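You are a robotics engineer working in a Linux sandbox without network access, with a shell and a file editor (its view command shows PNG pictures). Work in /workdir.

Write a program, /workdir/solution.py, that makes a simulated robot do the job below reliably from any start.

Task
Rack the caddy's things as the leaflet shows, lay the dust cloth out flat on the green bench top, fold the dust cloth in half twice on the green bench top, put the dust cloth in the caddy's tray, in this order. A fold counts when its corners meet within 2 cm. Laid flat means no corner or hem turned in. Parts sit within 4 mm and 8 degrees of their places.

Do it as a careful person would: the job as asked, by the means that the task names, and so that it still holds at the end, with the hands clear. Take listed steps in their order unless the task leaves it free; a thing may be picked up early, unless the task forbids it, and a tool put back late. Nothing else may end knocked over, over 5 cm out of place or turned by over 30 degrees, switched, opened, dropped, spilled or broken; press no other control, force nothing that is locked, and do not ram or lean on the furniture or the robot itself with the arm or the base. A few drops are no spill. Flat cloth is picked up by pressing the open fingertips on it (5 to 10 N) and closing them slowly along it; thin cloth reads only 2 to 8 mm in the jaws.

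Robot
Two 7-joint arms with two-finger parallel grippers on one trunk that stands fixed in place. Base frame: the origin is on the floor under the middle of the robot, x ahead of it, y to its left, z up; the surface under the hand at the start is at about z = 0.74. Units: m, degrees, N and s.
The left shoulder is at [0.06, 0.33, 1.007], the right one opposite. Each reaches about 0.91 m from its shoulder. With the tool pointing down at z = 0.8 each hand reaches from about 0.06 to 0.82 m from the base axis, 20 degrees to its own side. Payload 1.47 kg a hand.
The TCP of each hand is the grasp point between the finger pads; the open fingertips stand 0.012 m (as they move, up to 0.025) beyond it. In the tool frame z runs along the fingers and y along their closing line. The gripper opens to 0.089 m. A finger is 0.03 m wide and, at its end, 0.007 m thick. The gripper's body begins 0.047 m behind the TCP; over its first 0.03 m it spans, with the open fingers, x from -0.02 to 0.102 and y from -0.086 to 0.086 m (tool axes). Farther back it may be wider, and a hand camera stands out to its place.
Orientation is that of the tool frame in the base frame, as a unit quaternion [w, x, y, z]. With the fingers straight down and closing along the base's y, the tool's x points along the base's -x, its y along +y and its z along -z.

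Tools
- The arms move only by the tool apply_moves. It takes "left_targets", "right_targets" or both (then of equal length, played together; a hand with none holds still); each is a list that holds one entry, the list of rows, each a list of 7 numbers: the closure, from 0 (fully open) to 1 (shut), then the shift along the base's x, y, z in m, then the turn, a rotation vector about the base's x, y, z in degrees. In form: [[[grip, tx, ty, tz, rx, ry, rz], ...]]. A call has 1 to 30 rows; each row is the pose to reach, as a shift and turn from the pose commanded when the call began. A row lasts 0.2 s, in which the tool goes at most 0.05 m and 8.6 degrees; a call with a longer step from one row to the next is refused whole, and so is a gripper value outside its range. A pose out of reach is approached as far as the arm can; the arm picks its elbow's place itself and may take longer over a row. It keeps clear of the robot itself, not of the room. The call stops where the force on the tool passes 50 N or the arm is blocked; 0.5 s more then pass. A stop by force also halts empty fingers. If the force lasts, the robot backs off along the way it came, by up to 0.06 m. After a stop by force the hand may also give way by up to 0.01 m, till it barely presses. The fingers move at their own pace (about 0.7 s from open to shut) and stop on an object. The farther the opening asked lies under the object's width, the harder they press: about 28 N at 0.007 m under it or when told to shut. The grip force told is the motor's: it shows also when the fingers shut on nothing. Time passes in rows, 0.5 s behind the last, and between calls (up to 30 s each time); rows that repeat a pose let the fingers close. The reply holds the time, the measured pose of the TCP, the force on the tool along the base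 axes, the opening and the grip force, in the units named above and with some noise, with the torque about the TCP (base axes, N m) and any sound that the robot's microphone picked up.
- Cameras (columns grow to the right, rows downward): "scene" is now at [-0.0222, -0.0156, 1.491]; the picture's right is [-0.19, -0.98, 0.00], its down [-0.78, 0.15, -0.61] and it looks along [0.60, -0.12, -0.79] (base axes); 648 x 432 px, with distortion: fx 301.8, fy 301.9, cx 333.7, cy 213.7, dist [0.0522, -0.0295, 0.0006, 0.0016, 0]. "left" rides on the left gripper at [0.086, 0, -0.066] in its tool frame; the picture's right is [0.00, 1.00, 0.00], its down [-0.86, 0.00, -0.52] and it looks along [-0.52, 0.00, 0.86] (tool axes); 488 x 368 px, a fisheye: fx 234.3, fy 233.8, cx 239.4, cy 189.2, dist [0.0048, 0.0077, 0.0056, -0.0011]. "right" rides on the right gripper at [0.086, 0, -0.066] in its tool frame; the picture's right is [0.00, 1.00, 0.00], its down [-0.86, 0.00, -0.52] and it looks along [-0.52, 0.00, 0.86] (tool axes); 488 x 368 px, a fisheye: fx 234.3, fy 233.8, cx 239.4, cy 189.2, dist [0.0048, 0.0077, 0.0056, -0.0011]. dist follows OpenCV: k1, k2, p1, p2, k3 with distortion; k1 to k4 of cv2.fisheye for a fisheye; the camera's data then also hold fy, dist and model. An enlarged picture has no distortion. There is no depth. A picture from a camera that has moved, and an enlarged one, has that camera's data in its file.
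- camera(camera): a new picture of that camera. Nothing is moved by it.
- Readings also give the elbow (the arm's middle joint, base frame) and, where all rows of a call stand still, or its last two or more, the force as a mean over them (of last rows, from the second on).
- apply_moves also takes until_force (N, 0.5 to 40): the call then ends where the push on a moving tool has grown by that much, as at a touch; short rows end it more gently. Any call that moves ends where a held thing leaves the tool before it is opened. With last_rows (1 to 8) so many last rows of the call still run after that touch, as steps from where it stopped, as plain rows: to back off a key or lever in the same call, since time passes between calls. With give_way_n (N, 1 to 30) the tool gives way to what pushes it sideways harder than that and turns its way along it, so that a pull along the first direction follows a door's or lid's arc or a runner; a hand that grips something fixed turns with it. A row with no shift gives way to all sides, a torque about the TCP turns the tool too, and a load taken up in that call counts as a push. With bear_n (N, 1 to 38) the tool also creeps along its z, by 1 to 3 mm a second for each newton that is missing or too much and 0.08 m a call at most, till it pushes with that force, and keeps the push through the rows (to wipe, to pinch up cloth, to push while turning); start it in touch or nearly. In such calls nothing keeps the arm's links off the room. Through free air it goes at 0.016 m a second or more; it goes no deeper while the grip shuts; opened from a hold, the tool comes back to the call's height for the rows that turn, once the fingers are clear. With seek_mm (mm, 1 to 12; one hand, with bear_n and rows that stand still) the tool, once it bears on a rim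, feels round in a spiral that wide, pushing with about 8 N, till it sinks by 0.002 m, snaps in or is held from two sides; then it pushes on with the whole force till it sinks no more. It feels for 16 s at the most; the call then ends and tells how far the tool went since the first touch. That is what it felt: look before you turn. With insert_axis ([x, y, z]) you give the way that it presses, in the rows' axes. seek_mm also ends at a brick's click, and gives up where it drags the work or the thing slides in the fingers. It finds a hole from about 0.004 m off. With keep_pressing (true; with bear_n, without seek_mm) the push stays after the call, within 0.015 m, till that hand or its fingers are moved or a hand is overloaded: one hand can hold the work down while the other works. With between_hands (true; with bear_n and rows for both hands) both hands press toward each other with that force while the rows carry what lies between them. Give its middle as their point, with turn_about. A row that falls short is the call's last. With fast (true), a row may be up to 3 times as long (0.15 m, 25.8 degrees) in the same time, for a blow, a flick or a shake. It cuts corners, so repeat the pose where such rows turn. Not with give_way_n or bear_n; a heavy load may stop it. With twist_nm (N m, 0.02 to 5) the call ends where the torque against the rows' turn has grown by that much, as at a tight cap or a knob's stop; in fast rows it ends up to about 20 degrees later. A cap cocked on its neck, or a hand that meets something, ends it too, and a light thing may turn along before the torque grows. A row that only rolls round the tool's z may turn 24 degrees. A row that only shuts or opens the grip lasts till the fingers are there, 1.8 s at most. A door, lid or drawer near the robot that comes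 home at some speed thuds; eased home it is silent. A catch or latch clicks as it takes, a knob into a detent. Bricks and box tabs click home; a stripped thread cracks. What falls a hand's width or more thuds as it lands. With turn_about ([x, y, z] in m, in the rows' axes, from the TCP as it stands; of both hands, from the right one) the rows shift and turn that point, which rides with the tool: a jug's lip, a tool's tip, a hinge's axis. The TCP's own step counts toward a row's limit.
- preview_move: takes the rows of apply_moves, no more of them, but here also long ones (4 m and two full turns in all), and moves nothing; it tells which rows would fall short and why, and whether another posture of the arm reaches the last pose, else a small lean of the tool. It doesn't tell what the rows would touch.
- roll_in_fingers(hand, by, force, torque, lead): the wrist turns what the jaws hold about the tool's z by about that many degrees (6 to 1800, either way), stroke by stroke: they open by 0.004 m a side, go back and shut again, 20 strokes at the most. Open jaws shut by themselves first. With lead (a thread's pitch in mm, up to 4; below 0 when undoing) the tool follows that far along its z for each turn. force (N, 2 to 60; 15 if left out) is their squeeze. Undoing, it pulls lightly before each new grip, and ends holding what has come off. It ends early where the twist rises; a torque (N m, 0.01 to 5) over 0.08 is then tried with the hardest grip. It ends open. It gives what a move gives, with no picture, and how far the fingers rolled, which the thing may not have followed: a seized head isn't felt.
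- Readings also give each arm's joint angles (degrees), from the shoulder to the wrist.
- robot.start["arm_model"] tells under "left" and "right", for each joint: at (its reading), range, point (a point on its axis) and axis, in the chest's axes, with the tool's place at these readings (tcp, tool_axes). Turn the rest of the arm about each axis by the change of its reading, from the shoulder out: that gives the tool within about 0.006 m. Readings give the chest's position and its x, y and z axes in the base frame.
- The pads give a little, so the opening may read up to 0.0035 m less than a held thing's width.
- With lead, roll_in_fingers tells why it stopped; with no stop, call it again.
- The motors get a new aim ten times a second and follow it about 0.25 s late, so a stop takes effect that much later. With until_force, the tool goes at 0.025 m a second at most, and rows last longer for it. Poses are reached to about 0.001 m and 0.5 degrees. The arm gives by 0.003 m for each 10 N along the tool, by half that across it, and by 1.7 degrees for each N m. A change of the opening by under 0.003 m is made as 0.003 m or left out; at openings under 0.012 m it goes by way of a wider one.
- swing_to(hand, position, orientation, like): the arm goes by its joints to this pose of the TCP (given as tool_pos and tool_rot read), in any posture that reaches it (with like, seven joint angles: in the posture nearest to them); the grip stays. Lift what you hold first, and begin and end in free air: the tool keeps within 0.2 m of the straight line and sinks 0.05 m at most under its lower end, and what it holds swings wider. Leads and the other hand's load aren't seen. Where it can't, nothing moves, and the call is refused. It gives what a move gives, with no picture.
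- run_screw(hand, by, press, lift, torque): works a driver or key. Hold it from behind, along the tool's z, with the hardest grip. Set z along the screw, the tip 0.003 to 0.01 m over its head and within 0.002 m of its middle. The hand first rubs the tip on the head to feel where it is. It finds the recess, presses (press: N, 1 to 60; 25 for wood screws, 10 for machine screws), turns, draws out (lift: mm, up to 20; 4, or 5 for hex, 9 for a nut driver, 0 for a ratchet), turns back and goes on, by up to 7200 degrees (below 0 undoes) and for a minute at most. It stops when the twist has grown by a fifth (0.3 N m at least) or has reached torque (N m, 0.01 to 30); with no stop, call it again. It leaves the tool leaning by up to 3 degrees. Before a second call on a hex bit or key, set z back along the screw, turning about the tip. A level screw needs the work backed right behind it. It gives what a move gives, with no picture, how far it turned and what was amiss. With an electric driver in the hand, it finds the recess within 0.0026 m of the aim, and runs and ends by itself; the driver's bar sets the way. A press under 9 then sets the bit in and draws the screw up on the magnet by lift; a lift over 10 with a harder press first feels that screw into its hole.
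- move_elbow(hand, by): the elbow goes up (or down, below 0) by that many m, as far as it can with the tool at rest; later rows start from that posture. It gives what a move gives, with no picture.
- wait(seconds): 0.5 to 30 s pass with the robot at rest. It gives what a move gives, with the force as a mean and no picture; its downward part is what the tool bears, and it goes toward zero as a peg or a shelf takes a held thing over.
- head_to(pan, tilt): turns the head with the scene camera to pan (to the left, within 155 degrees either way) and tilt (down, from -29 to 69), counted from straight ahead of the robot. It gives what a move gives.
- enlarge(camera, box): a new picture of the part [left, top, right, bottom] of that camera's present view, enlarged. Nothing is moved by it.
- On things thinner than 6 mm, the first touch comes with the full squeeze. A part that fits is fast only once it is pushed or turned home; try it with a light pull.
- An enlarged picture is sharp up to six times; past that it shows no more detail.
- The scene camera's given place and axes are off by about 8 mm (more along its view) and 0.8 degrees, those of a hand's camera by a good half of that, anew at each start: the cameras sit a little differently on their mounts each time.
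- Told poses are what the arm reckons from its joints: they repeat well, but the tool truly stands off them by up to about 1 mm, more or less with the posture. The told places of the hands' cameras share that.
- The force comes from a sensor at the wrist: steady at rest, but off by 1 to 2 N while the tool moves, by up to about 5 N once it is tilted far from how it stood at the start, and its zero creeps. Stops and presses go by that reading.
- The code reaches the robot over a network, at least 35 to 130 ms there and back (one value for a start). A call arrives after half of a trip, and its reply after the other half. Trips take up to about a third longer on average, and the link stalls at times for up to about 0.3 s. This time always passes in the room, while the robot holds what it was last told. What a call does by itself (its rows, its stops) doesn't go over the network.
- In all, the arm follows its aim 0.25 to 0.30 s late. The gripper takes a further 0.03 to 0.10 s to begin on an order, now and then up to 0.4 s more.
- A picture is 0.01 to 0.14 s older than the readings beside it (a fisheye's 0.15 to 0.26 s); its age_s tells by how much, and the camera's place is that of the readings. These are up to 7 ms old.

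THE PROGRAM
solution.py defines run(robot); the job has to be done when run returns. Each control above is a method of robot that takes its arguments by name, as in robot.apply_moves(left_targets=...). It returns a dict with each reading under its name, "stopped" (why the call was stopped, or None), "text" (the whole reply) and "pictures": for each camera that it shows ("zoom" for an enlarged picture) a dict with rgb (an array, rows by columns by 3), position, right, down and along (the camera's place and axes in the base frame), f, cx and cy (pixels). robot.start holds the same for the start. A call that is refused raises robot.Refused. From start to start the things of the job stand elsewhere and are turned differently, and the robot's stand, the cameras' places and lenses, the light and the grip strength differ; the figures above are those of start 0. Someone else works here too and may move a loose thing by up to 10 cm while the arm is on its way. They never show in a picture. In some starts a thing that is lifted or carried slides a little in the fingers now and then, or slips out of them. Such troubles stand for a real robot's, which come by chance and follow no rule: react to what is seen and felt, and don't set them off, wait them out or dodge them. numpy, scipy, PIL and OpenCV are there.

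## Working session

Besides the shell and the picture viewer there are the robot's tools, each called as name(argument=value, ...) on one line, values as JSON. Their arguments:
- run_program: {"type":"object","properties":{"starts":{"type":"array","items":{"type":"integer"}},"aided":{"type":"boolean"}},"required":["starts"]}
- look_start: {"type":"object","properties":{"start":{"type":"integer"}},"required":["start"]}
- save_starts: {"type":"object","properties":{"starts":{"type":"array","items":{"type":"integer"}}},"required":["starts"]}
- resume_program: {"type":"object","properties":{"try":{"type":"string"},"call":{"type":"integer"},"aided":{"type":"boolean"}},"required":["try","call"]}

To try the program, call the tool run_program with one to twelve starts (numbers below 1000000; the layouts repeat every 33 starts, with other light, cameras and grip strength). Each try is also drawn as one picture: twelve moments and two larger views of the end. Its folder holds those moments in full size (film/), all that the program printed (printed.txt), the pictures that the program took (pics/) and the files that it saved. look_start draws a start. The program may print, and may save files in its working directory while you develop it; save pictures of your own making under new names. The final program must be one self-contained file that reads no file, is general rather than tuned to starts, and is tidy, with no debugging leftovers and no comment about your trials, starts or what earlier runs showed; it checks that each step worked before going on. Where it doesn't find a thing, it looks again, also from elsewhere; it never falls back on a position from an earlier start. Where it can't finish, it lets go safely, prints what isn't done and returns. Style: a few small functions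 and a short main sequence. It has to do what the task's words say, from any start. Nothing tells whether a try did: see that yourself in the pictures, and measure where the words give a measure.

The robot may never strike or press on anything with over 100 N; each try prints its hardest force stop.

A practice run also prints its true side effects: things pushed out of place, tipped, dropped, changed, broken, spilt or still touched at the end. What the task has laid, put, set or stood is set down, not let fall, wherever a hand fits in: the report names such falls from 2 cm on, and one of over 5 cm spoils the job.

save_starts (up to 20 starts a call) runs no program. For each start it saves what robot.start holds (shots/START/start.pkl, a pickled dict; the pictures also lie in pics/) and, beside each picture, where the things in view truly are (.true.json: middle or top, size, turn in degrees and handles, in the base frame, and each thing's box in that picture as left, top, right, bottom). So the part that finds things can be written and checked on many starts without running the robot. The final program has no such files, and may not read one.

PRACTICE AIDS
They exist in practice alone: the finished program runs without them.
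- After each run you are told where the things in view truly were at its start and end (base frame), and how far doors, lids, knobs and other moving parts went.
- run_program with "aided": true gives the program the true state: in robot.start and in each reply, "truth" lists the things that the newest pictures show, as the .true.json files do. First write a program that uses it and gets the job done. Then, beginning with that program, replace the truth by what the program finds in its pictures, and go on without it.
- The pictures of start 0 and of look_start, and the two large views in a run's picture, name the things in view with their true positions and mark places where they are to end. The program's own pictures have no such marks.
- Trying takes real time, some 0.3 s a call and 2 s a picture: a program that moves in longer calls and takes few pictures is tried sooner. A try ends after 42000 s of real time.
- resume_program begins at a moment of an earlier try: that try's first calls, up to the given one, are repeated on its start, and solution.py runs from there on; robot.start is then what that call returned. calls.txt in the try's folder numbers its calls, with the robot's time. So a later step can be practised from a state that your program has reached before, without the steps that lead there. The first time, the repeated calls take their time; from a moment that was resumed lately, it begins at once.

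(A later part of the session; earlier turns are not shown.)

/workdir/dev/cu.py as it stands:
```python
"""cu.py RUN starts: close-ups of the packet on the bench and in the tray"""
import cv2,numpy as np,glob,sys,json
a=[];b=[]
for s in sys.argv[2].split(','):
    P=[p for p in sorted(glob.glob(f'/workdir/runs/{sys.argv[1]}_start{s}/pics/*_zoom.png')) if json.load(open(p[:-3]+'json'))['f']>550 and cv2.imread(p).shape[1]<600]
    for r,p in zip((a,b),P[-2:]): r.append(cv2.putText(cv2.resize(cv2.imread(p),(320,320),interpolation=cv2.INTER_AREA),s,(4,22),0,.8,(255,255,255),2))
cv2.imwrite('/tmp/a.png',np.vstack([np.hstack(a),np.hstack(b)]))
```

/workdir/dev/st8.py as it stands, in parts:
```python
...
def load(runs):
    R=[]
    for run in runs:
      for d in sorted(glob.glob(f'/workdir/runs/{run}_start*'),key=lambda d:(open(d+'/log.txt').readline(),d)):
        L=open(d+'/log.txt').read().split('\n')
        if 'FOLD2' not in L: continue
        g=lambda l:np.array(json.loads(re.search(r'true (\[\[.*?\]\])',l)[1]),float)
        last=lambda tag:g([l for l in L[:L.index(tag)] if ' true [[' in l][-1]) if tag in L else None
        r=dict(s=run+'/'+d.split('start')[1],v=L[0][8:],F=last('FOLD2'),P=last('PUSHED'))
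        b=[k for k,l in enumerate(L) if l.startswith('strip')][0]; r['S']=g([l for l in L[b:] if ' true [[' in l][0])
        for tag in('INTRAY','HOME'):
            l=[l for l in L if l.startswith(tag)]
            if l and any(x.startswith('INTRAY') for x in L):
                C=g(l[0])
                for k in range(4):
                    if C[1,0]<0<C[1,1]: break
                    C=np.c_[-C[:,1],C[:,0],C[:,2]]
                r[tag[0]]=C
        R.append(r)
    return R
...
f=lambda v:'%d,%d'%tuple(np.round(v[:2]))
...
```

run_program(starts=[245,278,311,231,232,233,237,246,248,253,255,259], aided=true)

```text
start 245: the program ran to its end; ended at 480 s after 253 calls; force stops 0; side effects: none; picture: runs/033_start245/film.png
truly, at the start (base frame, m): blue tester pot middle [0.634, -0.597, 0.774], turned 94.0 degrees; green tester pot middle [0.488, -0.607, 0.774], turned 94.0 degrees; red tester pot middle [0.478, -0.462, 0.774], turned 94.0 degrees; roller sleeve middle [0.551, -0.457, 0.796], turned 4.0 degrees; roller sleeve middle [0.624, -0.452, 0.796], turned 4.0 degrees; yellow edging tape middle [0.516, -0.532, 0.758], turned 4.0 degrees; purple edging tape middle [0.596, -0.527, 0.758], turned 4.0 degrees; sanding sponge middle [0.561, -0.602, 0.783], turned -86.0 degrees; dust cloth middle [0.44, 0.289, 0.757], its own corners [[0.544, 0.405, 0.745], [0.335, 0.383, 0.745], [0.323, 0.18, 0.755], [0.55, 0.196, 0.745]], 43% lying open; green bench top top [0.571, 0.03, 0.74], turned -90.0 degrees; caddy's tray top [0.556, -0.53, 0.746], turned 4.0 degrees; paint caddy middle [0.552, -0.473, 0.775], turned 4.0 degrees; cloth tray middle [0.441, 0.286, 0.748], turned -85.0 degrees; leaflet middle [0.72, 0.08, 0.873],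 turned -94.0 degrees
truly, at the end (base frame, m): blue tester pot middle [0.474, -0.387, 0.774], turned 2.0 degrees; green tester pot middle [0.546, -0.382, 0.774], turned 12.0 degrees; red tester pot middle [0.618, -0.378, 0.774], turned 67.0 degrees; roller sleeve middle [0.453, -0.333, 0.816], turned 2.0 degrees; roller sleeve middle [0.632, -0.322, 0.816], turned -2.0 degrees; yellow edging tape middle [0.508, -0.329, 0.778], turned 56.0 degrees; purple edging tape middle [0.507, -0.33, 0.802], turned 23.0 degrees; sanding sponge middle [0.573, -0.323, 0.783], turned 3.0 degrees; dust cloth middle [0.552, -0.517, 0.754], its own corners [[0.471, -0.448, 0.747], [0.469, -0.461, 0.749], [0.472, -0.449, 0.749], [0.478, -0.445, 0.751]], 24% lying open; green bench top top [0.571, 0.03, 0.74], turned -90.0 degrees; caddy's tray top [0.556, -0.53, 0.746], turned 4.0 degrees

start 278: the program ran to its end; ended at 465 s after 242 calls; force stops 0; side effects: none; picture: runs/033_start278/film.png
truly, at the start (base frame, m): blue tester pot middle [0.634, -0.597, 0.774], turned 94.0 degrees; green tester pot middle [0.488, -0.607, 0.774], turned 94.0 degrees; red tester pot middle [0.478, -0.462, 0.774], turned 94.0 degrees; roller sleeve middle [0.551, -0.457, 0.796], turned 4.0 degrees; roller sleeve middle [0.624, -0.452, 0.796], turned 4.0 degrees; yellow edging tape middle [0.516, -0.532, 0.758], turned 4.0 degrees; purple edging tape middle [0.596, -0.527, 0.758], turned 4.0 degrees; sanding sponge middle [0.561, -0.602, 0.783], turned -86.0 degrees; dust cloth middle [0.44, 0.289, 0.757], its own corners [[0.544, 0.405, 0.745], [0.335, 0.383, 0.745], [0.323, 0.18, 0.755], [0.55, 0.196, 0.745]], 43% lying open; green bench top top [0.571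, 0.03, 0.74], turned -90.0 degrees; caddy's tray top [0.556, -0.53, 0.746], turned 4.0 degrees; paint caddy middle [0.552, -0.473, 0.775], turned 4.0 degrees; leaflet middle [0.72, 0.08, 0.873], turned -94.0 degrees; cloth tray middle [0.441, 0.286, 0.748], turned -85.0 degrees
truly, at the end (base frame, m): blue tester pot middle [0.476, -0.387, 0.774], turned 3.0 degrees; green tester pot middle [0.547, -0.382, 0.774], turned 12.0 degrees; red tester pot middle [0.619, -0.378, 0.774], turned 68.0 degrees; roller sleeve middle [0.453, -0.332, 0.816], turned 2.0 degrees; roller sleeve middle [0.632, -0.322, 0.816], turned 2.0 degrees; yellow edging tape middle [0.508, -0.329, 0.778], turned 52.0 degrees; purple edging tape middle [0.507, -0.33, 0.802], turned 23.0 degrees; sanding sponge middle [0.573, -0.325, 0.783], turned 3.0 degrees; dust cloth middle [0.551, -0.516, 0.757], its own corners [[0.475, -0.45, 0.754], [0.471, -0.461, 0.766], [0.474, -0.452, 0.77], [0.485, -0.449, 0.771]], 23% lying open; green bench top top [0.571, 0.03, 0.74], turned -90.0 degrees; caddy's tray top [0.556, -0.53, 0.746], turned 4.0 degrees

start 311: the program ran to its end; ended at 529 s after 278 calls; force stops 0; side effects: none; picture: runs/033_start311/film.png
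truly, at the start (base frame, m): blue tester pot middle [0.634, -0.597, 0.774], turned 94.0 degrees; green tester pot middle [0.488, -0.607, 0.774], turned 94.0 degrees; red tester pot middle [0.478, -0.462, 0.774], turned 94.0 degrees; roller sleeve middle [0.551, -0.457, 0.796], turned 4.0 degrees; roller sleeve middle [0.624, -0.452, 0.796], turned 4.0 degrees; yellow edging tape middle [0.516, -0.532, 0.758], turned 4.0 degrees; purple edging tape middle [0.596, -0.527, 0.758], turned 4.0 degrees; sanding sponge middle [0.561, -0.602, 0.783], turned -86.0 degrees; dust cloth middle [0.44, 0.289, 0.757], its own corners [[0.544, 0.405, 0.745], [0.335, 0.383, 0.745], [0.323, 0.18, 0.755], [0.55, 0.196, 0.745]], 43% lying open; green bench top top [0.571, 0.03, 0.74], turned -90.0 degrees; caddy's tray top [0.556, -0.53, 0.746], turned 4.0 degrees; paint caddy middle [0.552, -0.473, 0.775], turned 4.0 degrees; leaflet middle [0.72, 0.08, 0.873], turned -94.0 degrees; cloth tray middle [0.441, 0.286, 0.748], turned -85.0 degrees
truly, at the end (base frame, m): blue tester pot middle [0.476, -0.386, 0.774], turned 2.0 degrees; green tester pot middle [0.548, -0.381, 0.774], turned 12.0 degrees; red tester pot middle [0.619, -0.376, 0.774], turned 67.0 degrees; roller sleeve middle [0.453, -0.331, 0.816], turned 0.0 degrees; roller sleeve middle [0.633, -0.32, 0.816], turned 2.0 degrees; yellow edging tape middle [0.509, -0.327, 0.778], turned 53.0 degrees; purple edging tape middle [0.508, -0.327, 0.802], turned 23.0 degrees; sanding sponge middle [0.575, -0.323, 0.783], turned 4.0 degrees; dust cloth middle [0.552, -0.524, 0.753], its own corners [[0.468, -0.459, 0.747], [0.468, -0.467, 0.749], [0.466, -0.463, 0.749], [0.468, -0.456, 0.752]], 25% lying open; green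 bench top top [0.571, 0.03, 0.74], turned -90.0 degrees; caddy's tray top [0.557, -0.529, 0.746], turned 4.0 degrees

start 231: the program ran to its end; ended at 542 s after 271 calls; force stops 0; side effects: none; picture: runs/033_start231/film.png
truly, at the start (base frame, m): blue tester pot middle [0.452, -0.427, 0.774], turned -7.0 degrees; green tester pot middle [0.47, -0.282, 0.774], turned -7.0 degrees; red tester pot middle [0.615, -0.3, 0.774], turned -7.0 degrees; roller sleeve middle [0.606, -0.373, 0.796], turned -97.0 degrees; roller sleeve middle [0.597, -0.445, 0.796], turned -97.0 degrees; yellow edging tape middle [0.539, -0.324, 0.758], turned -97.0 degrees; purple edging tape middle [0.529, -0.403, 0.758], turned -97.0 degrees; sanding sponge middle [0.461, -0.355, 0.783], turned 173.0 degrees; dust cloth middle [0.606, 0.198, 0.757], its own corners [[0.7, 0.323, 0.745], [0.493, 0.284, 0.745], [0.498, 0.08, 0.755], [0.723, 0.114, 0.745]], 43% lying open; green bench top top [0.721, -0.12, 0.74], turned -90.0 degrees; caddy's tray top [0.534, -0.364, 0.746], turned -97.0 degrees; paint caddy middle [0.59, -0.371, 0.775], turned -97.0 degrees; cloth tray middle [0.606, 0.196, 0.748], turned -81.0 degrees
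truly, at the end (base frame, m): blue tester pot middle [0.687, -0.31, 0.774], turned 72.0 degrees; green tester pot middle [0.677, -0.381, 0.774], turned 77.0 degrees; red tester pot middle [0.669, -0.453, 0.774], turned 76.0 degrees; roller sleeve middle [0.744, -0.298, 0.816], turned -101.0 degrees; roller sleeve middle [0.723, -0.477, 0.816], turned -93.0 degrees; yellow edging tape middle [0.738, -0.352, 0.778], turned -125.0 degrees; purple edging tape middle [0.738, -0.352, 0.802], turned -102.0 degrees; sanding sponge middle [0.729, -0.418, 0.783], turned -97.0 degrees; dust cloth middle [0.533, -0.352, 0.754], its own corners [[0.459, -0.272, 0.747], [0.46, -0.283, 0.749], [0.458, -0.279, 0.75], [0.467, -0.274, 0.753]], 25% lying open; green bench top top [0.721, -0.12, 0.74], turned -90.0 degrees; caddy's tray top [0.532, -0.363, 0.746], turned -97.0 degrees

start 232: the program ran to its end; ended at 506 s after 251 calls; force stops 0; side effects: none; picture: runs/033_start232/film.png
truly, at the start (base frame, m): blue tester pot middle [0.573, -0.278, 0.774], turned -121.0 degrees; green tester pot middle [0.699, -0.352, 0.774], turned -121.0 degrees; red tester pot middle [0.625, -0.478, 0.774], turned -121.0 degrees; roller sleeve middle [0.562, -0.441, 0.796], turned 149.0 degrees; roller sleeve middle [0.499, -0.403, 0.796], turned 149.0 degrees; yellow edging tape middle [0.634, -0.398, 0.758], turned 149.0 degrees; purple edging tape middle [0.565, -0.357, 0.758], turned 149.0 degrees; sanding sponge middle [0.636, -0.315, 0.783], turned 59.0 degrees; dust cloth middle [0.593, 0.341, 0.757], its own corners [[0.716, 0.437, 0.745], [0.506, 0.453, 0.745], [0.458, 0.255, 0.755], [0.684, 0.23, 0.745]], 42% lying open; green bench top top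 [0.721, 0.03, 0.74], turned -90.0 degrees; caddy's tray top [0.599, -0.378, 0.746], turned 149.0 degrees; paint caddy middle [0.57, -0.427, 0.775], turned 149.0 degrees
truly, at the end (base frame, m): blue tester pot middle [0.588, -0.54, 0.774], turned 155.0 degrees; green tester pot middle [0.526, -0.504, 0.774], turned 166.0 degrees; red tester pot middle [0.464, -0.469, 0.774], turned -76.0 degrees; roller sleeve middle [0.418, -0.507, 0.816], turned 149.0 degrees; roller sleeve middle [0.574, -0.598, 0.816], turned 145.0 degrees; yellow edging tape middle [0.527, -0.572, 0.778], turned 124.0 degrees; purple edging tape middle [0.527, -0.571, 0.802], turned 144.0 degrees; sanding sponge middle [0.471, -0.537, 0.783], turned -30.0 degrees; dust cloth middle [0.608, -0.356, 0.757], its own corners [[0.564, -0.261, 0.747], [0.563, -0.267, 0.749], [0.565, -0.265, 0.75], [0.574, -0.265, 0.754]], 23% lying open; green bench top top [0.721, 0.03, 0.74], turned -90.0 degrees; caddy's tray top [0.599, -0.378, 0.746], turned 149.0 degrees

start 233: the program ran to its end; ended at 531 s after 263 calls; force stops 0; side effects: none; picture: runs/033_start233/film.png
truly, at the start (base frame, m): blue tester pot middle [0.77, -0.357, 0.774], turned 174.0 degrees; green tester pot middle [0.755, -0.502, 0.774], turned 174.0 degrees; red tester pot middle [0.61, -0.487, 0.774], turned 174.0 degrees; roller sleeve middle [0.617, -0.414, 0.796], turned 84.0 degrees; roller sleeve middle [0.624, -0.342, 0.796], turned 84.0 degrees; yellow edging tape middle [0.686, -0.462, 0.758], turned 84.0 degrees; purple edging tape middle [0.694, -0.382, 0.758], turned 84.0 degrees; sanding sponge middle [0.762, -0.429, 0.783], turned -6.0 degrees; dust cloth middle [0.575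, 0.127, 0.757], its own corners [[0.709, 0.207, 0.745], [0.502, 0.249, 0.745], [0.431, 0.058, 0.755], [0.652, 0.006, 0.745]], 43% lying open; green bench top top [0.721, -0.12, 0.74], turned -90.0 degrees; caddy's tray top [0.69, -0.422, 0.746], turned 84.0 degrees; paint caddy middle [0.633, -0.416, 0.775], turned 84.0 degrees; cloth tray middle [0.575, 0.125, 0.748], turned -103.0 degrees
truly, at the end (base frame, m): blue tester pot middle [0.535, -0.487, 0.774], turned -94.0 degrees; green tester pot middle [0.542, -0.415, 0.774], turned -101.0 degrees; red tester pot middle [0.547, -0.343, 0.774], turned -130.0 degrees; roller sleeve middle [0.494, -0.319, 0.816], turned 86.0 degrees; roller sleeve middle [0.477, -0.498, 0.816], turned 85.0 degrees; yellow edging tape middle [0.481, -0.445, 0.778], turned 54.0 degrees; purple edging tape middle [0.482, -0.445, 0.802], turned 73.0 degrees; sanding sponge middle [0.489, -0.38, 0.783], turned 84.0 degrees; dust cloth middle [0.698, -0.432, 0.751], its own corners [[0.781, -0.354, 0.747], [0.771, -0.353, 0.749], [0.783, -0.351, 0.749], [0.779, -0.358, 0.756]], 27% lying open; green bench top top [0.721, -0.12, 0.74], turned -90.0 degrees; caddy's tray top [0.687, -0.429, 0.746], turned 84.0 degrees

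start 237: the program ran to its end; ended at 554 s after 291 calls; force stops 0; side effects: none; picture: runs/033_start237/film.png
truly, at the start (base frame, m): blue tester pot middle [0.44, -0.435, 0.774], turned -36.0 degrees; green tester pot middle [0.525, -0.317, 0.774], turned -36.0 degrees; red tester pot middle [0.644, -0.402, 0.774], turned -36.0 degrees; roller sleeve middle [0.601, -0.461, 0.796], turned -126.0 degrees; roller sleeve middle [0.559, -0.52, 0.796], turned -126.0 degrees; yellow edging tape middle [0.565, -0.386, 0.758], turned -126.0 degrees; purple edging tape middle [0.518, -0.451, 0.758], turned -126.0 degrees; sanding sponge middle [0.483, -0.376, 0.783], turned 144.0 degrees; dust cloth middle [0.55, 0.362, 0.757], its own corners [[0.678, 0.452, 0.745], [0.469, 0.479, 0.745], [0.412, 0.283, 0.755], [0.636, 0.247, 0.745]], 43% lying open; green bench top top [0.671, -0.02, 0.74], turned -90.0 degrees; caddy's tray top [0.542, -0.419, 0.746], turned -126.0 degrees; paint caddy middle [0.588, -0.452, 0.775], turned -126.0 degrees
truly, at the end (base frame, m): blue tester pot middle [0.7, -0.44, 0.774], turned 58.0 degrees; green tester pot middle [0.66, -0.5, 0.774], turned 49.0 degrees; red tester pot middle [0.62, -0.56, 0.774], turned 13.0 degrees; roller sleeve middle [0.656, -0.606, 0.816], turned -122.0 degrees; roller sleeve middle [0.757, -0.457, 0.816], turned -121.0 degrees; yellow edging tape middle [0.727, -0.502, 0.778], turned -154.0 degrees; purple edging tape middle [0.727, -0.502, 0.802], turned -134.0 degrees; sanding sponge middle [0.69, -0.557, 0.783], turned 56.0 degrees; dust cloth middle [0.544, -0.413, 0.754], its own corners [[0.516, -0.301, 0.747], [0.507, -0.31, 0.749], [0.5, -0.32, 0.751], [0.506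, -0.318, 0.752]], 25% lying open; green bench top top [0.671, -0.02, 0.74], turned -90.0 degrees; caddy's tray top [0.539, -0.417, 0.746], turned -124.0 degrees

start 246: the program ran to its end; ended at 507 s after 256 calls; force stops 0; side effects: none; picture: runs/033_start246/film.png
truly, at the start (base frame, m): blue tester pot middle [0.752, -0.393, 0.774], turned -179.0 degrees; green tester pot middle [0.754, -0.539, 0.774], turned -179.0 degrees; red tester pot middle [0.608, -0.541, 0.774], turned -179.0 degrees; roller sleeve middle [0.607, -0.468, 0.796], turned 91.0 degrees; roller sleeve middle [0.606, -0.395, 0.796], turned 91.0 degrees; yellow edging tape middle [0.681, -0.507, 0.758], turned 91.0 degrees; purple edging tape middle [0.68, -0.427, 0.758], turned 91.0 degrees; sanding sponge middle [0.753, -0.466, 0.783], turned 1.0 degrees; dust cloth middle [0.623, 0.201, 0.757], its own corners [[0.721, 0.323, 0.745], [0.512, 0.29, 0.745], [0.511, 0.086, 0.755], [0.737, 0.114, 0.745]], 43% lying open; green bench top top [0.771, -0.12, 0.74], turned -90.0 degrees; caddy's tray top [0.68, -0.467, 0.746], turned 91.0 degrees
truly, at the end (base frame, m): blue tester pot middle [0.527, -0.543, 0.774], turned -90.0 degrees; green tester pot middle [0.525, -0.47, 0.774], turned -99.0 degrees; red tester pot middle [0.523, -0.399, 0.774], turned -135.0 degrees; roller sleeve middle [0.466, -0.383, 0.816], turned 91.0 degrees; roller sleeve middle [0.472, -0.562, 0.816], turned 89.0 degrees; yellow edging tape middle [0.47, -0.508, 0.778], turned 67.0 degrees; purple edging tape middle [0.47, -0.508, 0.802], turned 87.0 degrees; sanding sponge middle [0.468, -0.443, 0.783], turned -88.0 degrees; dust cloth middle [0.694, -0.443, 0.757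], its own corners [[0.752, -0.354, 0.752], [0.741, -0.356, 0.752], [0.737, -0.361, 0.754], [0.742, -0.365, 0.755]], 20% lying open; green bench top top [0.771, -0.12, 0.74], turned -90.0 degrees; caddy's tray top [0.672, -0.468, 0.746], turned 91.0 degrees

start 248: the program ran to its end; ended at 495 s after 262 calls; force stops 0; side effects: none; picture: runs/033_start248/film.png
truly, at the start (base frame, m): blue tester pot middle [0.702, -0.507, 0.774], turned 85.0 degrees; green tester pot middle [0.557, -0.494, 0.774], turned 85.0 degrees; red tester pot middle [0.57, -0.348, 0.774], turned 85.0 degrees; roller sleeve middle [0.643, -0.355, 0.796], turned -5.0 degrees; roller sleeve middle [0.715, -0.361, 0.796], turned -5.0 degrees; yellow edging tape middle [0.596, -0.424, 0.758], turned -5.0 degrees; purple edging tape middle [0.676, -0.431, 0.758], turned -5.0 degrees; sanding sponge middle [0.63, -0.5, 0.783], turned -95.0 degrees; dust cloth middle [0.727, 0.344, 0.757], its own corners [[0.842, 0.449, 0.745], [0.631, 0.448, 0.745], [0.6, 0.247, 0.755], [0.827, 0.24, 0.745]], 43% lying open; green bench top top [0.821, -0.02, 0.74], turned -90.0 degrees; caddy's tray top [0.636, -0.428, 0.746], turned -5.0 degrees
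truly, at the end (base frame, m): blue tester pot middle [0.58, -0.273, 0.774], turned -6.0 degrees; green tester pot middle [0.652, -0.28, 0.774], turned 2.0 degrees; red tester pot middle [0.724, -0.287, 0.774], turned 60.0 degrees; roller sleeve middle [0.567, -0.216, 0.816], turned -6.0 degrees; roller sleeve middle [0.746, -0.232, 0.816], turned -5.0 degrees; yellow edging tape middle [0.621, -0.22, 0.778], turned 40.0 degrees; purple edging tape middle [0.621, -0.22, 0.802], turned 10.0 degrees; sanding sponge middle [0.686, -0.225, 0.783], turned -5.0 degrees; dust cloth middle [0.642, -0.412, 0.755], its own corners [[0.57, -0.335, 0.747], [0.569, -0.345, 0.749], [0.564, -0.344, 0.75], [0.566, -0.337, 0.752]], 24% lying open; green bench top top [0.821, -0.02, 0.74], turned -90.0 degrees; caddy's tray top [0.638, -0.425, 0.746], turned -5.0 degrees

start 253: the program ran to its end; ended at 487 s after 260 calls; force stops 0; side effects: none; picture: runs/033_start253/film.png
truly, at the start (base frame, m): blue tester pot middle [0.574, -0.645, 0.774], turned 54.0 degrees; green tester pot middle [0.455, -0.56, 0.774], turned 54.0 degrees; red tester pot middle [0.54, -0.441, 0.774], turned 54.0 degrees; roller sleeve middle [0.6, -0.484, 0.796], turned -36.0 degrees; roller sleeve middle [0.659, -0.526, 0.796], turned -36.0 degrees; yellow edging tape middle [0.524, -0.52, 0.758], turned -36.0 degrees; purple edging tape middle [0.59, -0.566, 0.758], turned -36.0 degrees; sanding sponge middle [0.514, -0.602, 0.783], turned -126.0 degrees; dust cloth middle [0.645, 0.242, 0.757], its own corners [[0.751, 0.356, 0.745], [0.541, 0.339, 0.745], [0.525, 0.135, 0.755], [0.753, 0.147, 0.745]], 43% lying open; green bench top top [0.771, -0.02, 0.74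], turned -90.0 degrees; caddy's tray top [0.557, -0.543, 0.746], turned -36.0 degrees; cloth tray middle [0.645, 0.24, 0.748], turned -86.0 degrees
truly, at the end (base frame, m): blue tester pot middle [0.584, -0.382, 0.774], turned -37.0 degrees; green tester pot middle [0.642, -0.426, 0.774], turned -28.0 degrees; red tester pot middle [0.7, -0.469, 0.774], turned 28.0 degrees; roller sleeve middle [0.603, -0.327, 0.816], turned -37.0 degrees; roller sleeve middle [0.748, -0.434, 0.816], turned -38.0 degrees; yellow edging tape middle [0.647, -0.359, 0.778], turned 13.0 degrees; purple edging tape middle [0.647, -0.36, 0.802], turned -17.0 degrees; sanding sponge middle [0.7, -0.396, 0.783], turned -36.0 degrees; dust cloth middle [0.561, -0.534, 0.754], its own corners [[0.536, -0.429, 0.747], [0.529, -0.438, 0.749], [0.53, -0.436, 0.75], [0.536, -0.434, 0.754]], 25% lying open; green bench top top [0.771, -0.02, 0.74], turned -90.0 degrees; caddy's tray top [0.556, -0.544, 0.746], turned -36.0 degrees

start 255: the program ran to its end; ended at 519 s after 274 calls; force stops 0; side effects: none; picture: runs/033_start255/film.png
truly, at the start (base frame, m): blue tester pot middle [0.62, -0.74, 0.774], turned 59.0 degrees; green tester pot middle [0.495, -0.665, 0.774], turned 59.0 degrees; red tester pot middle [0.57, -0.54, 0.774], turned 59.0 degrees; roller sleeve middle [0.632, -0.577, 0.796], turned -31.0 degrees; roller sleeve middle [0.695, -0.615, 0.796], turned -31.0 degrees; yellow edging tape middle [0.56, -0.619, 0.758], turned -31.0 degrees; purple edging tape middle [0.629, -0.661, 0.758], turned -31.0 degrees; sanding sponge middle [0.557, -0.703, 0.783], turned -121.0 degrees; dust cloth middle [0.733, 0.254, 0.757], its own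 corners [[0.849, 0.359, 0.745], [0.639, 0.36, 0.745], [0.605, 0.159, 0.755], [0.833, 0.15, 0.745]], 42% lying open; green bench top top [0.771, -0.12, 0.74], turned -90.0 degrees; caddy's tray top [0.595, -0.64, 0.746], turned -31.0 degrees; paint caddy middle [0.624, -0.591, 0.775], turned -31.0 degrees
truly, at the end (base frame, m): blue tester pot middle [0.602, -0.475, 0.774], turned -29.0 degrees; green tester pot middle [0.664, -0.513, 0.774], turned -19.0 degrees; red tester pot middle [0.726, -0.549, 0.774], turned 34.0 degrees; roller sleeve middle [0.615, -0.418, 0.816], turned -29.0 degrees; roller sleeve middle [0.771, -0.508, 0.816], turned -24.0 degrees; yellow edging tape middle [0.661, -0.444, 0.778], turned 21.0 degrees; purple edging tape middle [0.661, -0.444, 0.802], turned -14.0 degrees; sanding sponge middle [0.719, -0.476, 0.783], turned -30.0 degrees; dust cloth middle [0.591, -0.634, 0.753], its own corners [[0.559, -0.524, 0.747], [0.552, -0.536, 0.749], [0.552, -0.539, 0.75], [0.554, -0.536, 0.753]], 26% lying open; green bench top top [0.771, -0.12, 0.74], turned -90.0 degrees; caddy's tray top [0.592, -0.639, 0.746], turned -30.0 degrees

start 259: the program ran to its end; ended at 467 s after 238 calls; force stops 0; side effects: none; picture: runs/033_start259/film.png
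truly, at the start (base frame, m): blue tester pot middle [0.708, -0.55, 0.774], turned 101.0 degrees; green tester pot middle [0.565, -0.579, 0.774], turned 101.0 degrees; red tester pot middle [0.536, -0.435, 0.774], turned 101.0 degrees; roller sleeve middle [0.608, -0.421, 0.796], turned 11.0 degrees; roller sleeve middle [0.68, -0.407, 0.796], turned 11.0 degrees; yellow edging tape middle [0.583, -0.501, 0.758], turned 11.0 degrees; purple edging tape middle [0.662, -0.485, 0.758], turned 11.0 degrees; sanding sponge middle [0.637, -0.564, 0.783], turned -79.0 degrees; dust cloth middle [0.626, 0.422, 0.757], its own corners [[0.735, 0.534, 0.745], [0.525, 0.522, 0.745], [0.504, 0.319, 0.755], [0.732, 0.325, 0.745]], 43% lying open; green bench top top [0.721, 0.08, 0.74], turned -90.0 degrees; caddy's tray top [0.622, -0.493, 0.746], turned 11.0 degrees; paint caddy middle [0.611, -0.437, 0.775], turned 11.0 degrees; leaflet middle [0.828, 0.054, 0.873], turned -102.0 degrees; cloth tray middle [0.626, 0.42, 0.748], turned -88.0 degrees
truly, at the end (base frame, m): blue tester pot middle [0.523, -0.364, 0.774], turned 13.0 degrees; green tester pot middle [0.595, -0.35, 0.774], turned 24.0 degrees; red tester pot middle [0.665, -0.335, 0.774], turned 79.0 degrees; roller sleeve middle [0.494, -0.311, 0.816], turned 13.0 degrees; roller sleeve middle [0.67, -0.277, 0.816], turned 13.0 degrees; yellow edging tape middle [0.546, -0.301, 0.778], turned 58.0 degrees; purple edging tape middle [0.547, -0.301, 0.802], turned 29.0 degrees; sanding sponge middle [0.613, -0.289, 0.783], turned -168.0 degrees; dust cloth middle [0.624, -0.485, 0.753], its own corners [[0.524, -0.432, 0.747], [0.527, -0.438, 0.749], [0.526, -0.437, 0.751], [0.532, -0.436, 0.753]], 25%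 lying open; green bench top top [0.721, 0.08, 0.74], turned -90.0 degrees; caddy's tray top [0.622, -0.493, 0.746], turned 11.0 degrees
```

```bash
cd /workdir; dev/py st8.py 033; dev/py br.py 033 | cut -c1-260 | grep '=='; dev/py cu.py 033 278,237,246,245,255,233
```

```text
033/231 0 S 0,12 0,5 F -2,3 : 0,12 -6,-1 10,5 =16 | I -80,70 : -2,11 -2,4 8,6 =13 z [1 3 4 8] H12
033/232 0 S 2,7 1,0 F -3,2 : 2,8 1,-2 10,7 =15 | I -88,77 : -2,5 1,2 7,5 =12 z [1 3 4 8] H12
033/233 0 S 0,7 3,1 F -4,1 : 1,7 -5,5 11,2 =11 | I -83,74 : 0,9 -3,11 7,-3 =11 z [ 1  3  3 10] H12
033/237 0 S 4,11 1,5 F -6,8 : 3,10 -4,-9 7,0 =20 | I -87,70 : 2,14 -1,-11 4,4 =25 z [1 3 5 6] H25
033/245 0 S 3,12 1,3 F -1,1 : 4,12 1,2 8,5 =13 | I -82,75 : 3,13 4,12 6,3 =18 z [1 3 3 5] H18
033/246 0 S 3,8 0,1 F 1,7 : 3,8 0,-9 5,6 =18 | I -110,69 : -2,11 5,-4 4,6 =17 z [8 7 9 9] H17
033/248 0 S 0,10 -3,3 F -3,5 : 2,10 -8,1 4,7 =14 | I -76,75 : 0,10 -5,0 2,7 =12 z [1 3 4 6] H12
033/253 0 S 3,10 -1,3 F -4,1 : 3,10 -3,-3 7,7 =16 | I -84,69 : 0,11 -1,3 3,5 =11 z [1 3 4 9] H11
033/255 0 S 1,12 0,4 F -5,8 : 2,12 0,-3 4,5 =16 | I -86,68 : -2,14 0,-3 1,4 =17 z [1 3 4 8] H16
033/259 0 S 1,8 1,2 F 1,4 : 1,8 -3,-1 7,1 =10 | I -83,72 : -2,7 -1,1 7,0 =12 z [1 3 5 7] H12
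033/278 0 S 4,11 -1,3 F -4,3 : 4,10 -2,-2 9,4 =15 | I -80,75 : 5,10 4,9 11,2 =20 z [ 8 20 24 25] H20
033/311 0 S 2,8 -1,2 F 0,0 : 2,8 -2,-1 6,6 =15 | I -84,68 : 0,8 -2,4 2,7 =11 z [1 3 3 6] H11
0 F 12 [ 2.2  9.6 -2.6 -1.9  7.3  4.6 14.9] [1.2 1.7 2.7 3.8 2.2 2.3 2.6]
0 I 12 [ 0.  10.2 -0.1  2.3  5.2  3.8 15. ] [2.2 2.6 2.9 6.3 2.9 2.9 4.3]
== 231(0) 0 take9 !PUT BACK t=99.3 r:[0.7338, -0.4195, 0.8332] [82.0, 0.0, 0.0] F[0.3, -0 lay d79 d12 
== 232(1) 0 take8 lay d80 d12 
== 233(2) 0 take8 lay d86 d12 
== 237(6) 0 take9 !PUT BACK t=223.3 r:[0.6783, -0.4485, 0.8069] [146.0, 0.0, -0.0] F[0.6, lay d82 d13 
== 245(14) 0 take8 lay d94 d11 
== 246(15) 0 take8 lay d77 d12 
== 248(17) 0 take8 lay d99 d13 
== 253(22) 0 take8 lay d78 d13 
== 255(24) 0 take8 lay d97 d12 
== 259(28) 0 take8 nudged nudged lay d78 d12 
== 278(14) 0 take8 lay d84 d13 
== 311(14) 0 take9 !PUT BACK t=180.6 r:[0.4516, -0.3312, 0.8975] [4.0, -0.0, 0.0] F[0.5, 0 lay d80 d13 
```

View /tmp/a.png

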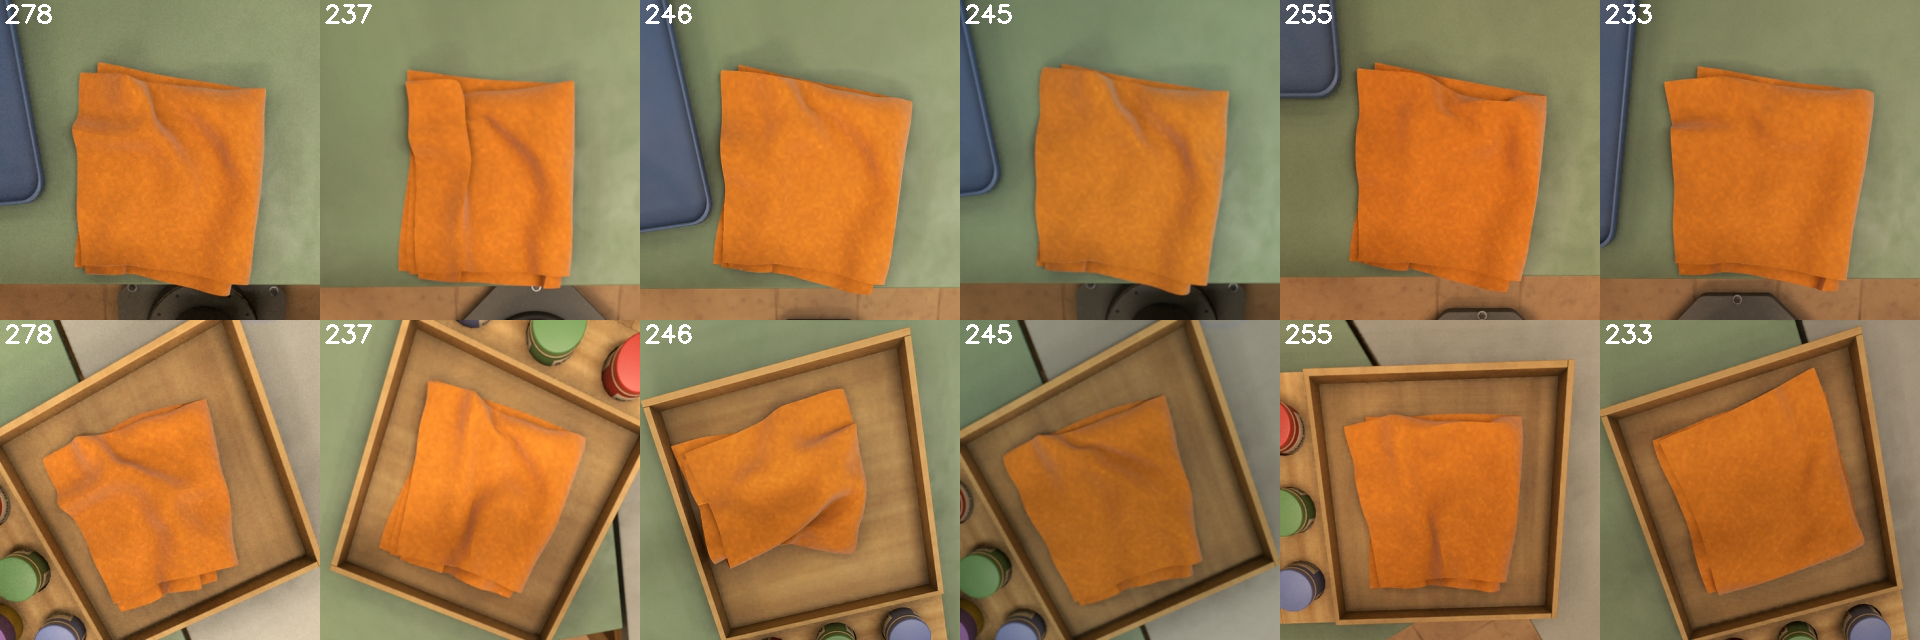

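```bash
cd /workdir; cat > dev/l.py <<'E'
from st8 import *
R=load(['032','033']); A=[]
for r in R:
    run,s=r['s'].split('/'); L=open(f'/workdir/runs/{run}_start{s}/log.txt').read().split('\n')
    g=lambda l:np.array(json.loads(re.search(r'true (\[\[.*?\]\])',l)[1]),float)
    C=g([l for l in L[:L.index('FLAT')] if ' true [[' in l][-1]); S=r['S']; n=lambda v:round(np.linalg.norm(v[:2]))
    z=float([l for l in L if l.startswith('zone')][0].split()[2])*1000
    pin=[l for l in L if l.startswith('pinched')][-1]; w=re.findall(r' w(\S+)',pin)
    row=[n(C[0]-C[3]),n(C[1]-C[2]),n(C[0]-C[1]),n(C[3]-C[2]),(C[0]-C[1])[1],(C[3]-C[2])[1],n(S[0]-S[3]),n(S[1]-S[2]),*(S[0]-S[1])[:2],*(S[3]-S[2])[:2],S[0][1]-z,S[1][1]-z,S[2][1]-z,S[3][1]-z]
    A.append(row); print(r['s'],'flat far,near,left,right',row[:4],'shear',row[4:6].__repr__().replace('np.float64',''),'strip bottom,top',row[6:8],f(S[0]-S[1]),f(S[3]-S[2]),w)
print(np.mean(A,0).round(1)); print(np.std(A,0).round(1))
E
dev/py l.py | cut -c1-170
```

```text
032/201 flat far,near,left,right [337, 336, 342, 341] shear [(11.0), (10.0)] strip bottom,top [342, 336] 3,10 1,5 ['0.0022', '0.0022']
032/209 flat far,near,left,right [339, 336, 343, 342] shear [(10.0), (7.0)] strip bottom,top [341, 337] 3,9 3,5 ['0.0026', '0.0023']
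032/210 flat far,near,left,right [338, 336, 343, 340] shear [(13.0), (11.0)] strip bottom,top [342, 337] 3,8 5,3 ['0.0025', '0.0025']
032/212 flat far,near,left,right [337, 335, 343, 340] shear [(8.0), (6.0)] strip bottom,top [341, 334] 2,9 1,2 ['0.0023', '0.0023']
032/214 flat far,near,left,right [338, 335, 343, 340] shear [(11.0), (8.0)] strip bottom,top [341, 336] 2,7 0,2 ['0.0023', '0.0023']
032/217 flat far,near,left,right [339, 334, 342, 340] shear [(11.0), (6.0)] strip bottom,top [342, 334] 4,10 1,3 ['0.0024', '0.0024']
032/218 flat far,near,left,right [339, 335, 343, 342] shear [(10.0), (6.0)] strip bottom,top [342, 335] 0,10 1,3 ['0.003', '0.0022']
032/221 flat far,near,left,right [338, 337, 342, 338] shear [(12.0), (11.0)] strip bottom,top [342, 337] 2,10 2,5 ['0.0023', '0.0023']
032/224 flat far,near,left,right [340, 332, 343, 339] shear [(8.0), (0.0)] strip bottom,top [342, 333] 3,9 -2,1 ['0.0024', '0.0024']
032/227 flat far,near,left,right [338, 333, 343, 340] shear [(4.0), (-1.0)] strip bottom,top [342, 334] 1,8 1,0 ['0.0029', '0.0025']
032/230 flat far,near,left,right [338, 337, 343, 341] shear [(10.0), (9.0)] strip bottom,top [342, 337] 3,9 3,4 ['0.0025', '0.0025']
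032/60 flat far,near,left,right [338, 334, 343, 339] shear [(8.0), (4.0)] strip bottom,top [342, 334] 3,8 -1,1 ['0.0023', '0.0023']
033/231 flat far,near,left,right [338, 333, 342, 342] shear [(14.0), (9.0)] strip bottom,top [341, 334] 0,12 0,5 ['0.0027', '0.0023']
033/232 flat far,near,left,right [339, 335, 342, 341] shear [(4.0), (0.0)] strip bottom,top [342, 335] 2,7 1,0 ['0.0024', '0.0024']
033/233 flat far,near,left,right [339, 337, 343, 341] shear [(9.0), (7.0)] strip bottom,top [342, 336] 0,7 3,1 ['0.0029', '0.0023']
033/237 flat far,near,left,right [337, 335, 343, 343] shear [(8.0), (6.0)] strip bottom,top [342, 335] 4,11 1,5 ['0.0023', '0.0027']
033/245 flat far,near,left,right [340, 333, 342, 340] shear [(15.0), (8.0)] strip bottom,top [341, 332] 3,12 1,3 ['0.0024', '0.0024']
033/246 flat far,near,left,right [340, 334, 344, 340] shear [(19.0), (13.0)] strip bottom,top [342, 335] 3,8 0,1 ['0.0023', '0.0023']
033/248 flat far,near,left,right [335, 334, 343, 340] shear [(8.0), (7.0)] strip bottom,top [341, 334] 0,10 -3,3 ['0.0032', '0.0023']
033/253 flat far,near,left,right [339, 334, 343, 338] shear [(13.0), (8.0)] strip bottom,top [341, 334] 3,10 -1,3 ['0.0022', '0.0022']
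033/255 flat far,near,left,right [338, 332, 342, 340] shear [(13.0), (7.0)] strip bottom,top [342, 334] 1,12 0,4 ['0.0023', '0.0023']
033/259 flat far,near,left,right [339, 335, 343, 340] shear [(8.0), (4.0)] strip bottom,top [342, 336] 1,8 1,2 ['0.0025', '0.0025']
033/278 flat far,near,left,right [337, 333, 342, 340] shear [(12.0), (8.0)] strip bottom,top [342, 333] 4,11 -1,3 ['0.0024', '0.0024']
033/311 flat far,near,left,right [337, 335, 343, 338] shear [(9.0), (7.0)] strip bottom,top [342, 335] 2,8 -1,2 ['0.0023', '0.0023']
[ 338.2  334.6  342.7  340.2   10.3    6.7  341.7  334.9    2.2    9.3
    0.7    2.8  191.   181.7 -150.9 -148.1]
[1.2 1.4 0.5 1.3 3.3 3.4 0.5 1.4 1.3 1.5 1.7 1.6 1.9 1.9 2.3 2.3]
```

```bash
cd /workdir; cat > dev/l2.py <<'E'
import cv2,numpy as np,glob,sys,json
ims=[]
for s in (231,237,245,246,255,233):
    P=sorted(glob.glob(f'/workdir/runs/033_start{s}/pics/*_zoom.png')); J=[json.load(open(p[:-3]+'json')) for p in P]
    # strip view is the only left-hand zoom
    k=[i for i,j in enumerate(J) if j['position'][1]>J[i-1]['position'][1]+.05 and j['position'][2]<1.3 and i>1][0]
    for p in (P[k],):
        im=cv2.imread(p); ims.append(cv2.putText(cv2.resize(im,(640,427),interpolation=cv2.INTER_AREA),str(s),(4,22),0,.8,(255,255,255),2))
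cv2.imwrite('/tmp/a.png',np.vstack([np.hstack(ims[:3]),np.hstack(ims[3:])]))
E
dev/py l2.py
```

```text
(no output)
```

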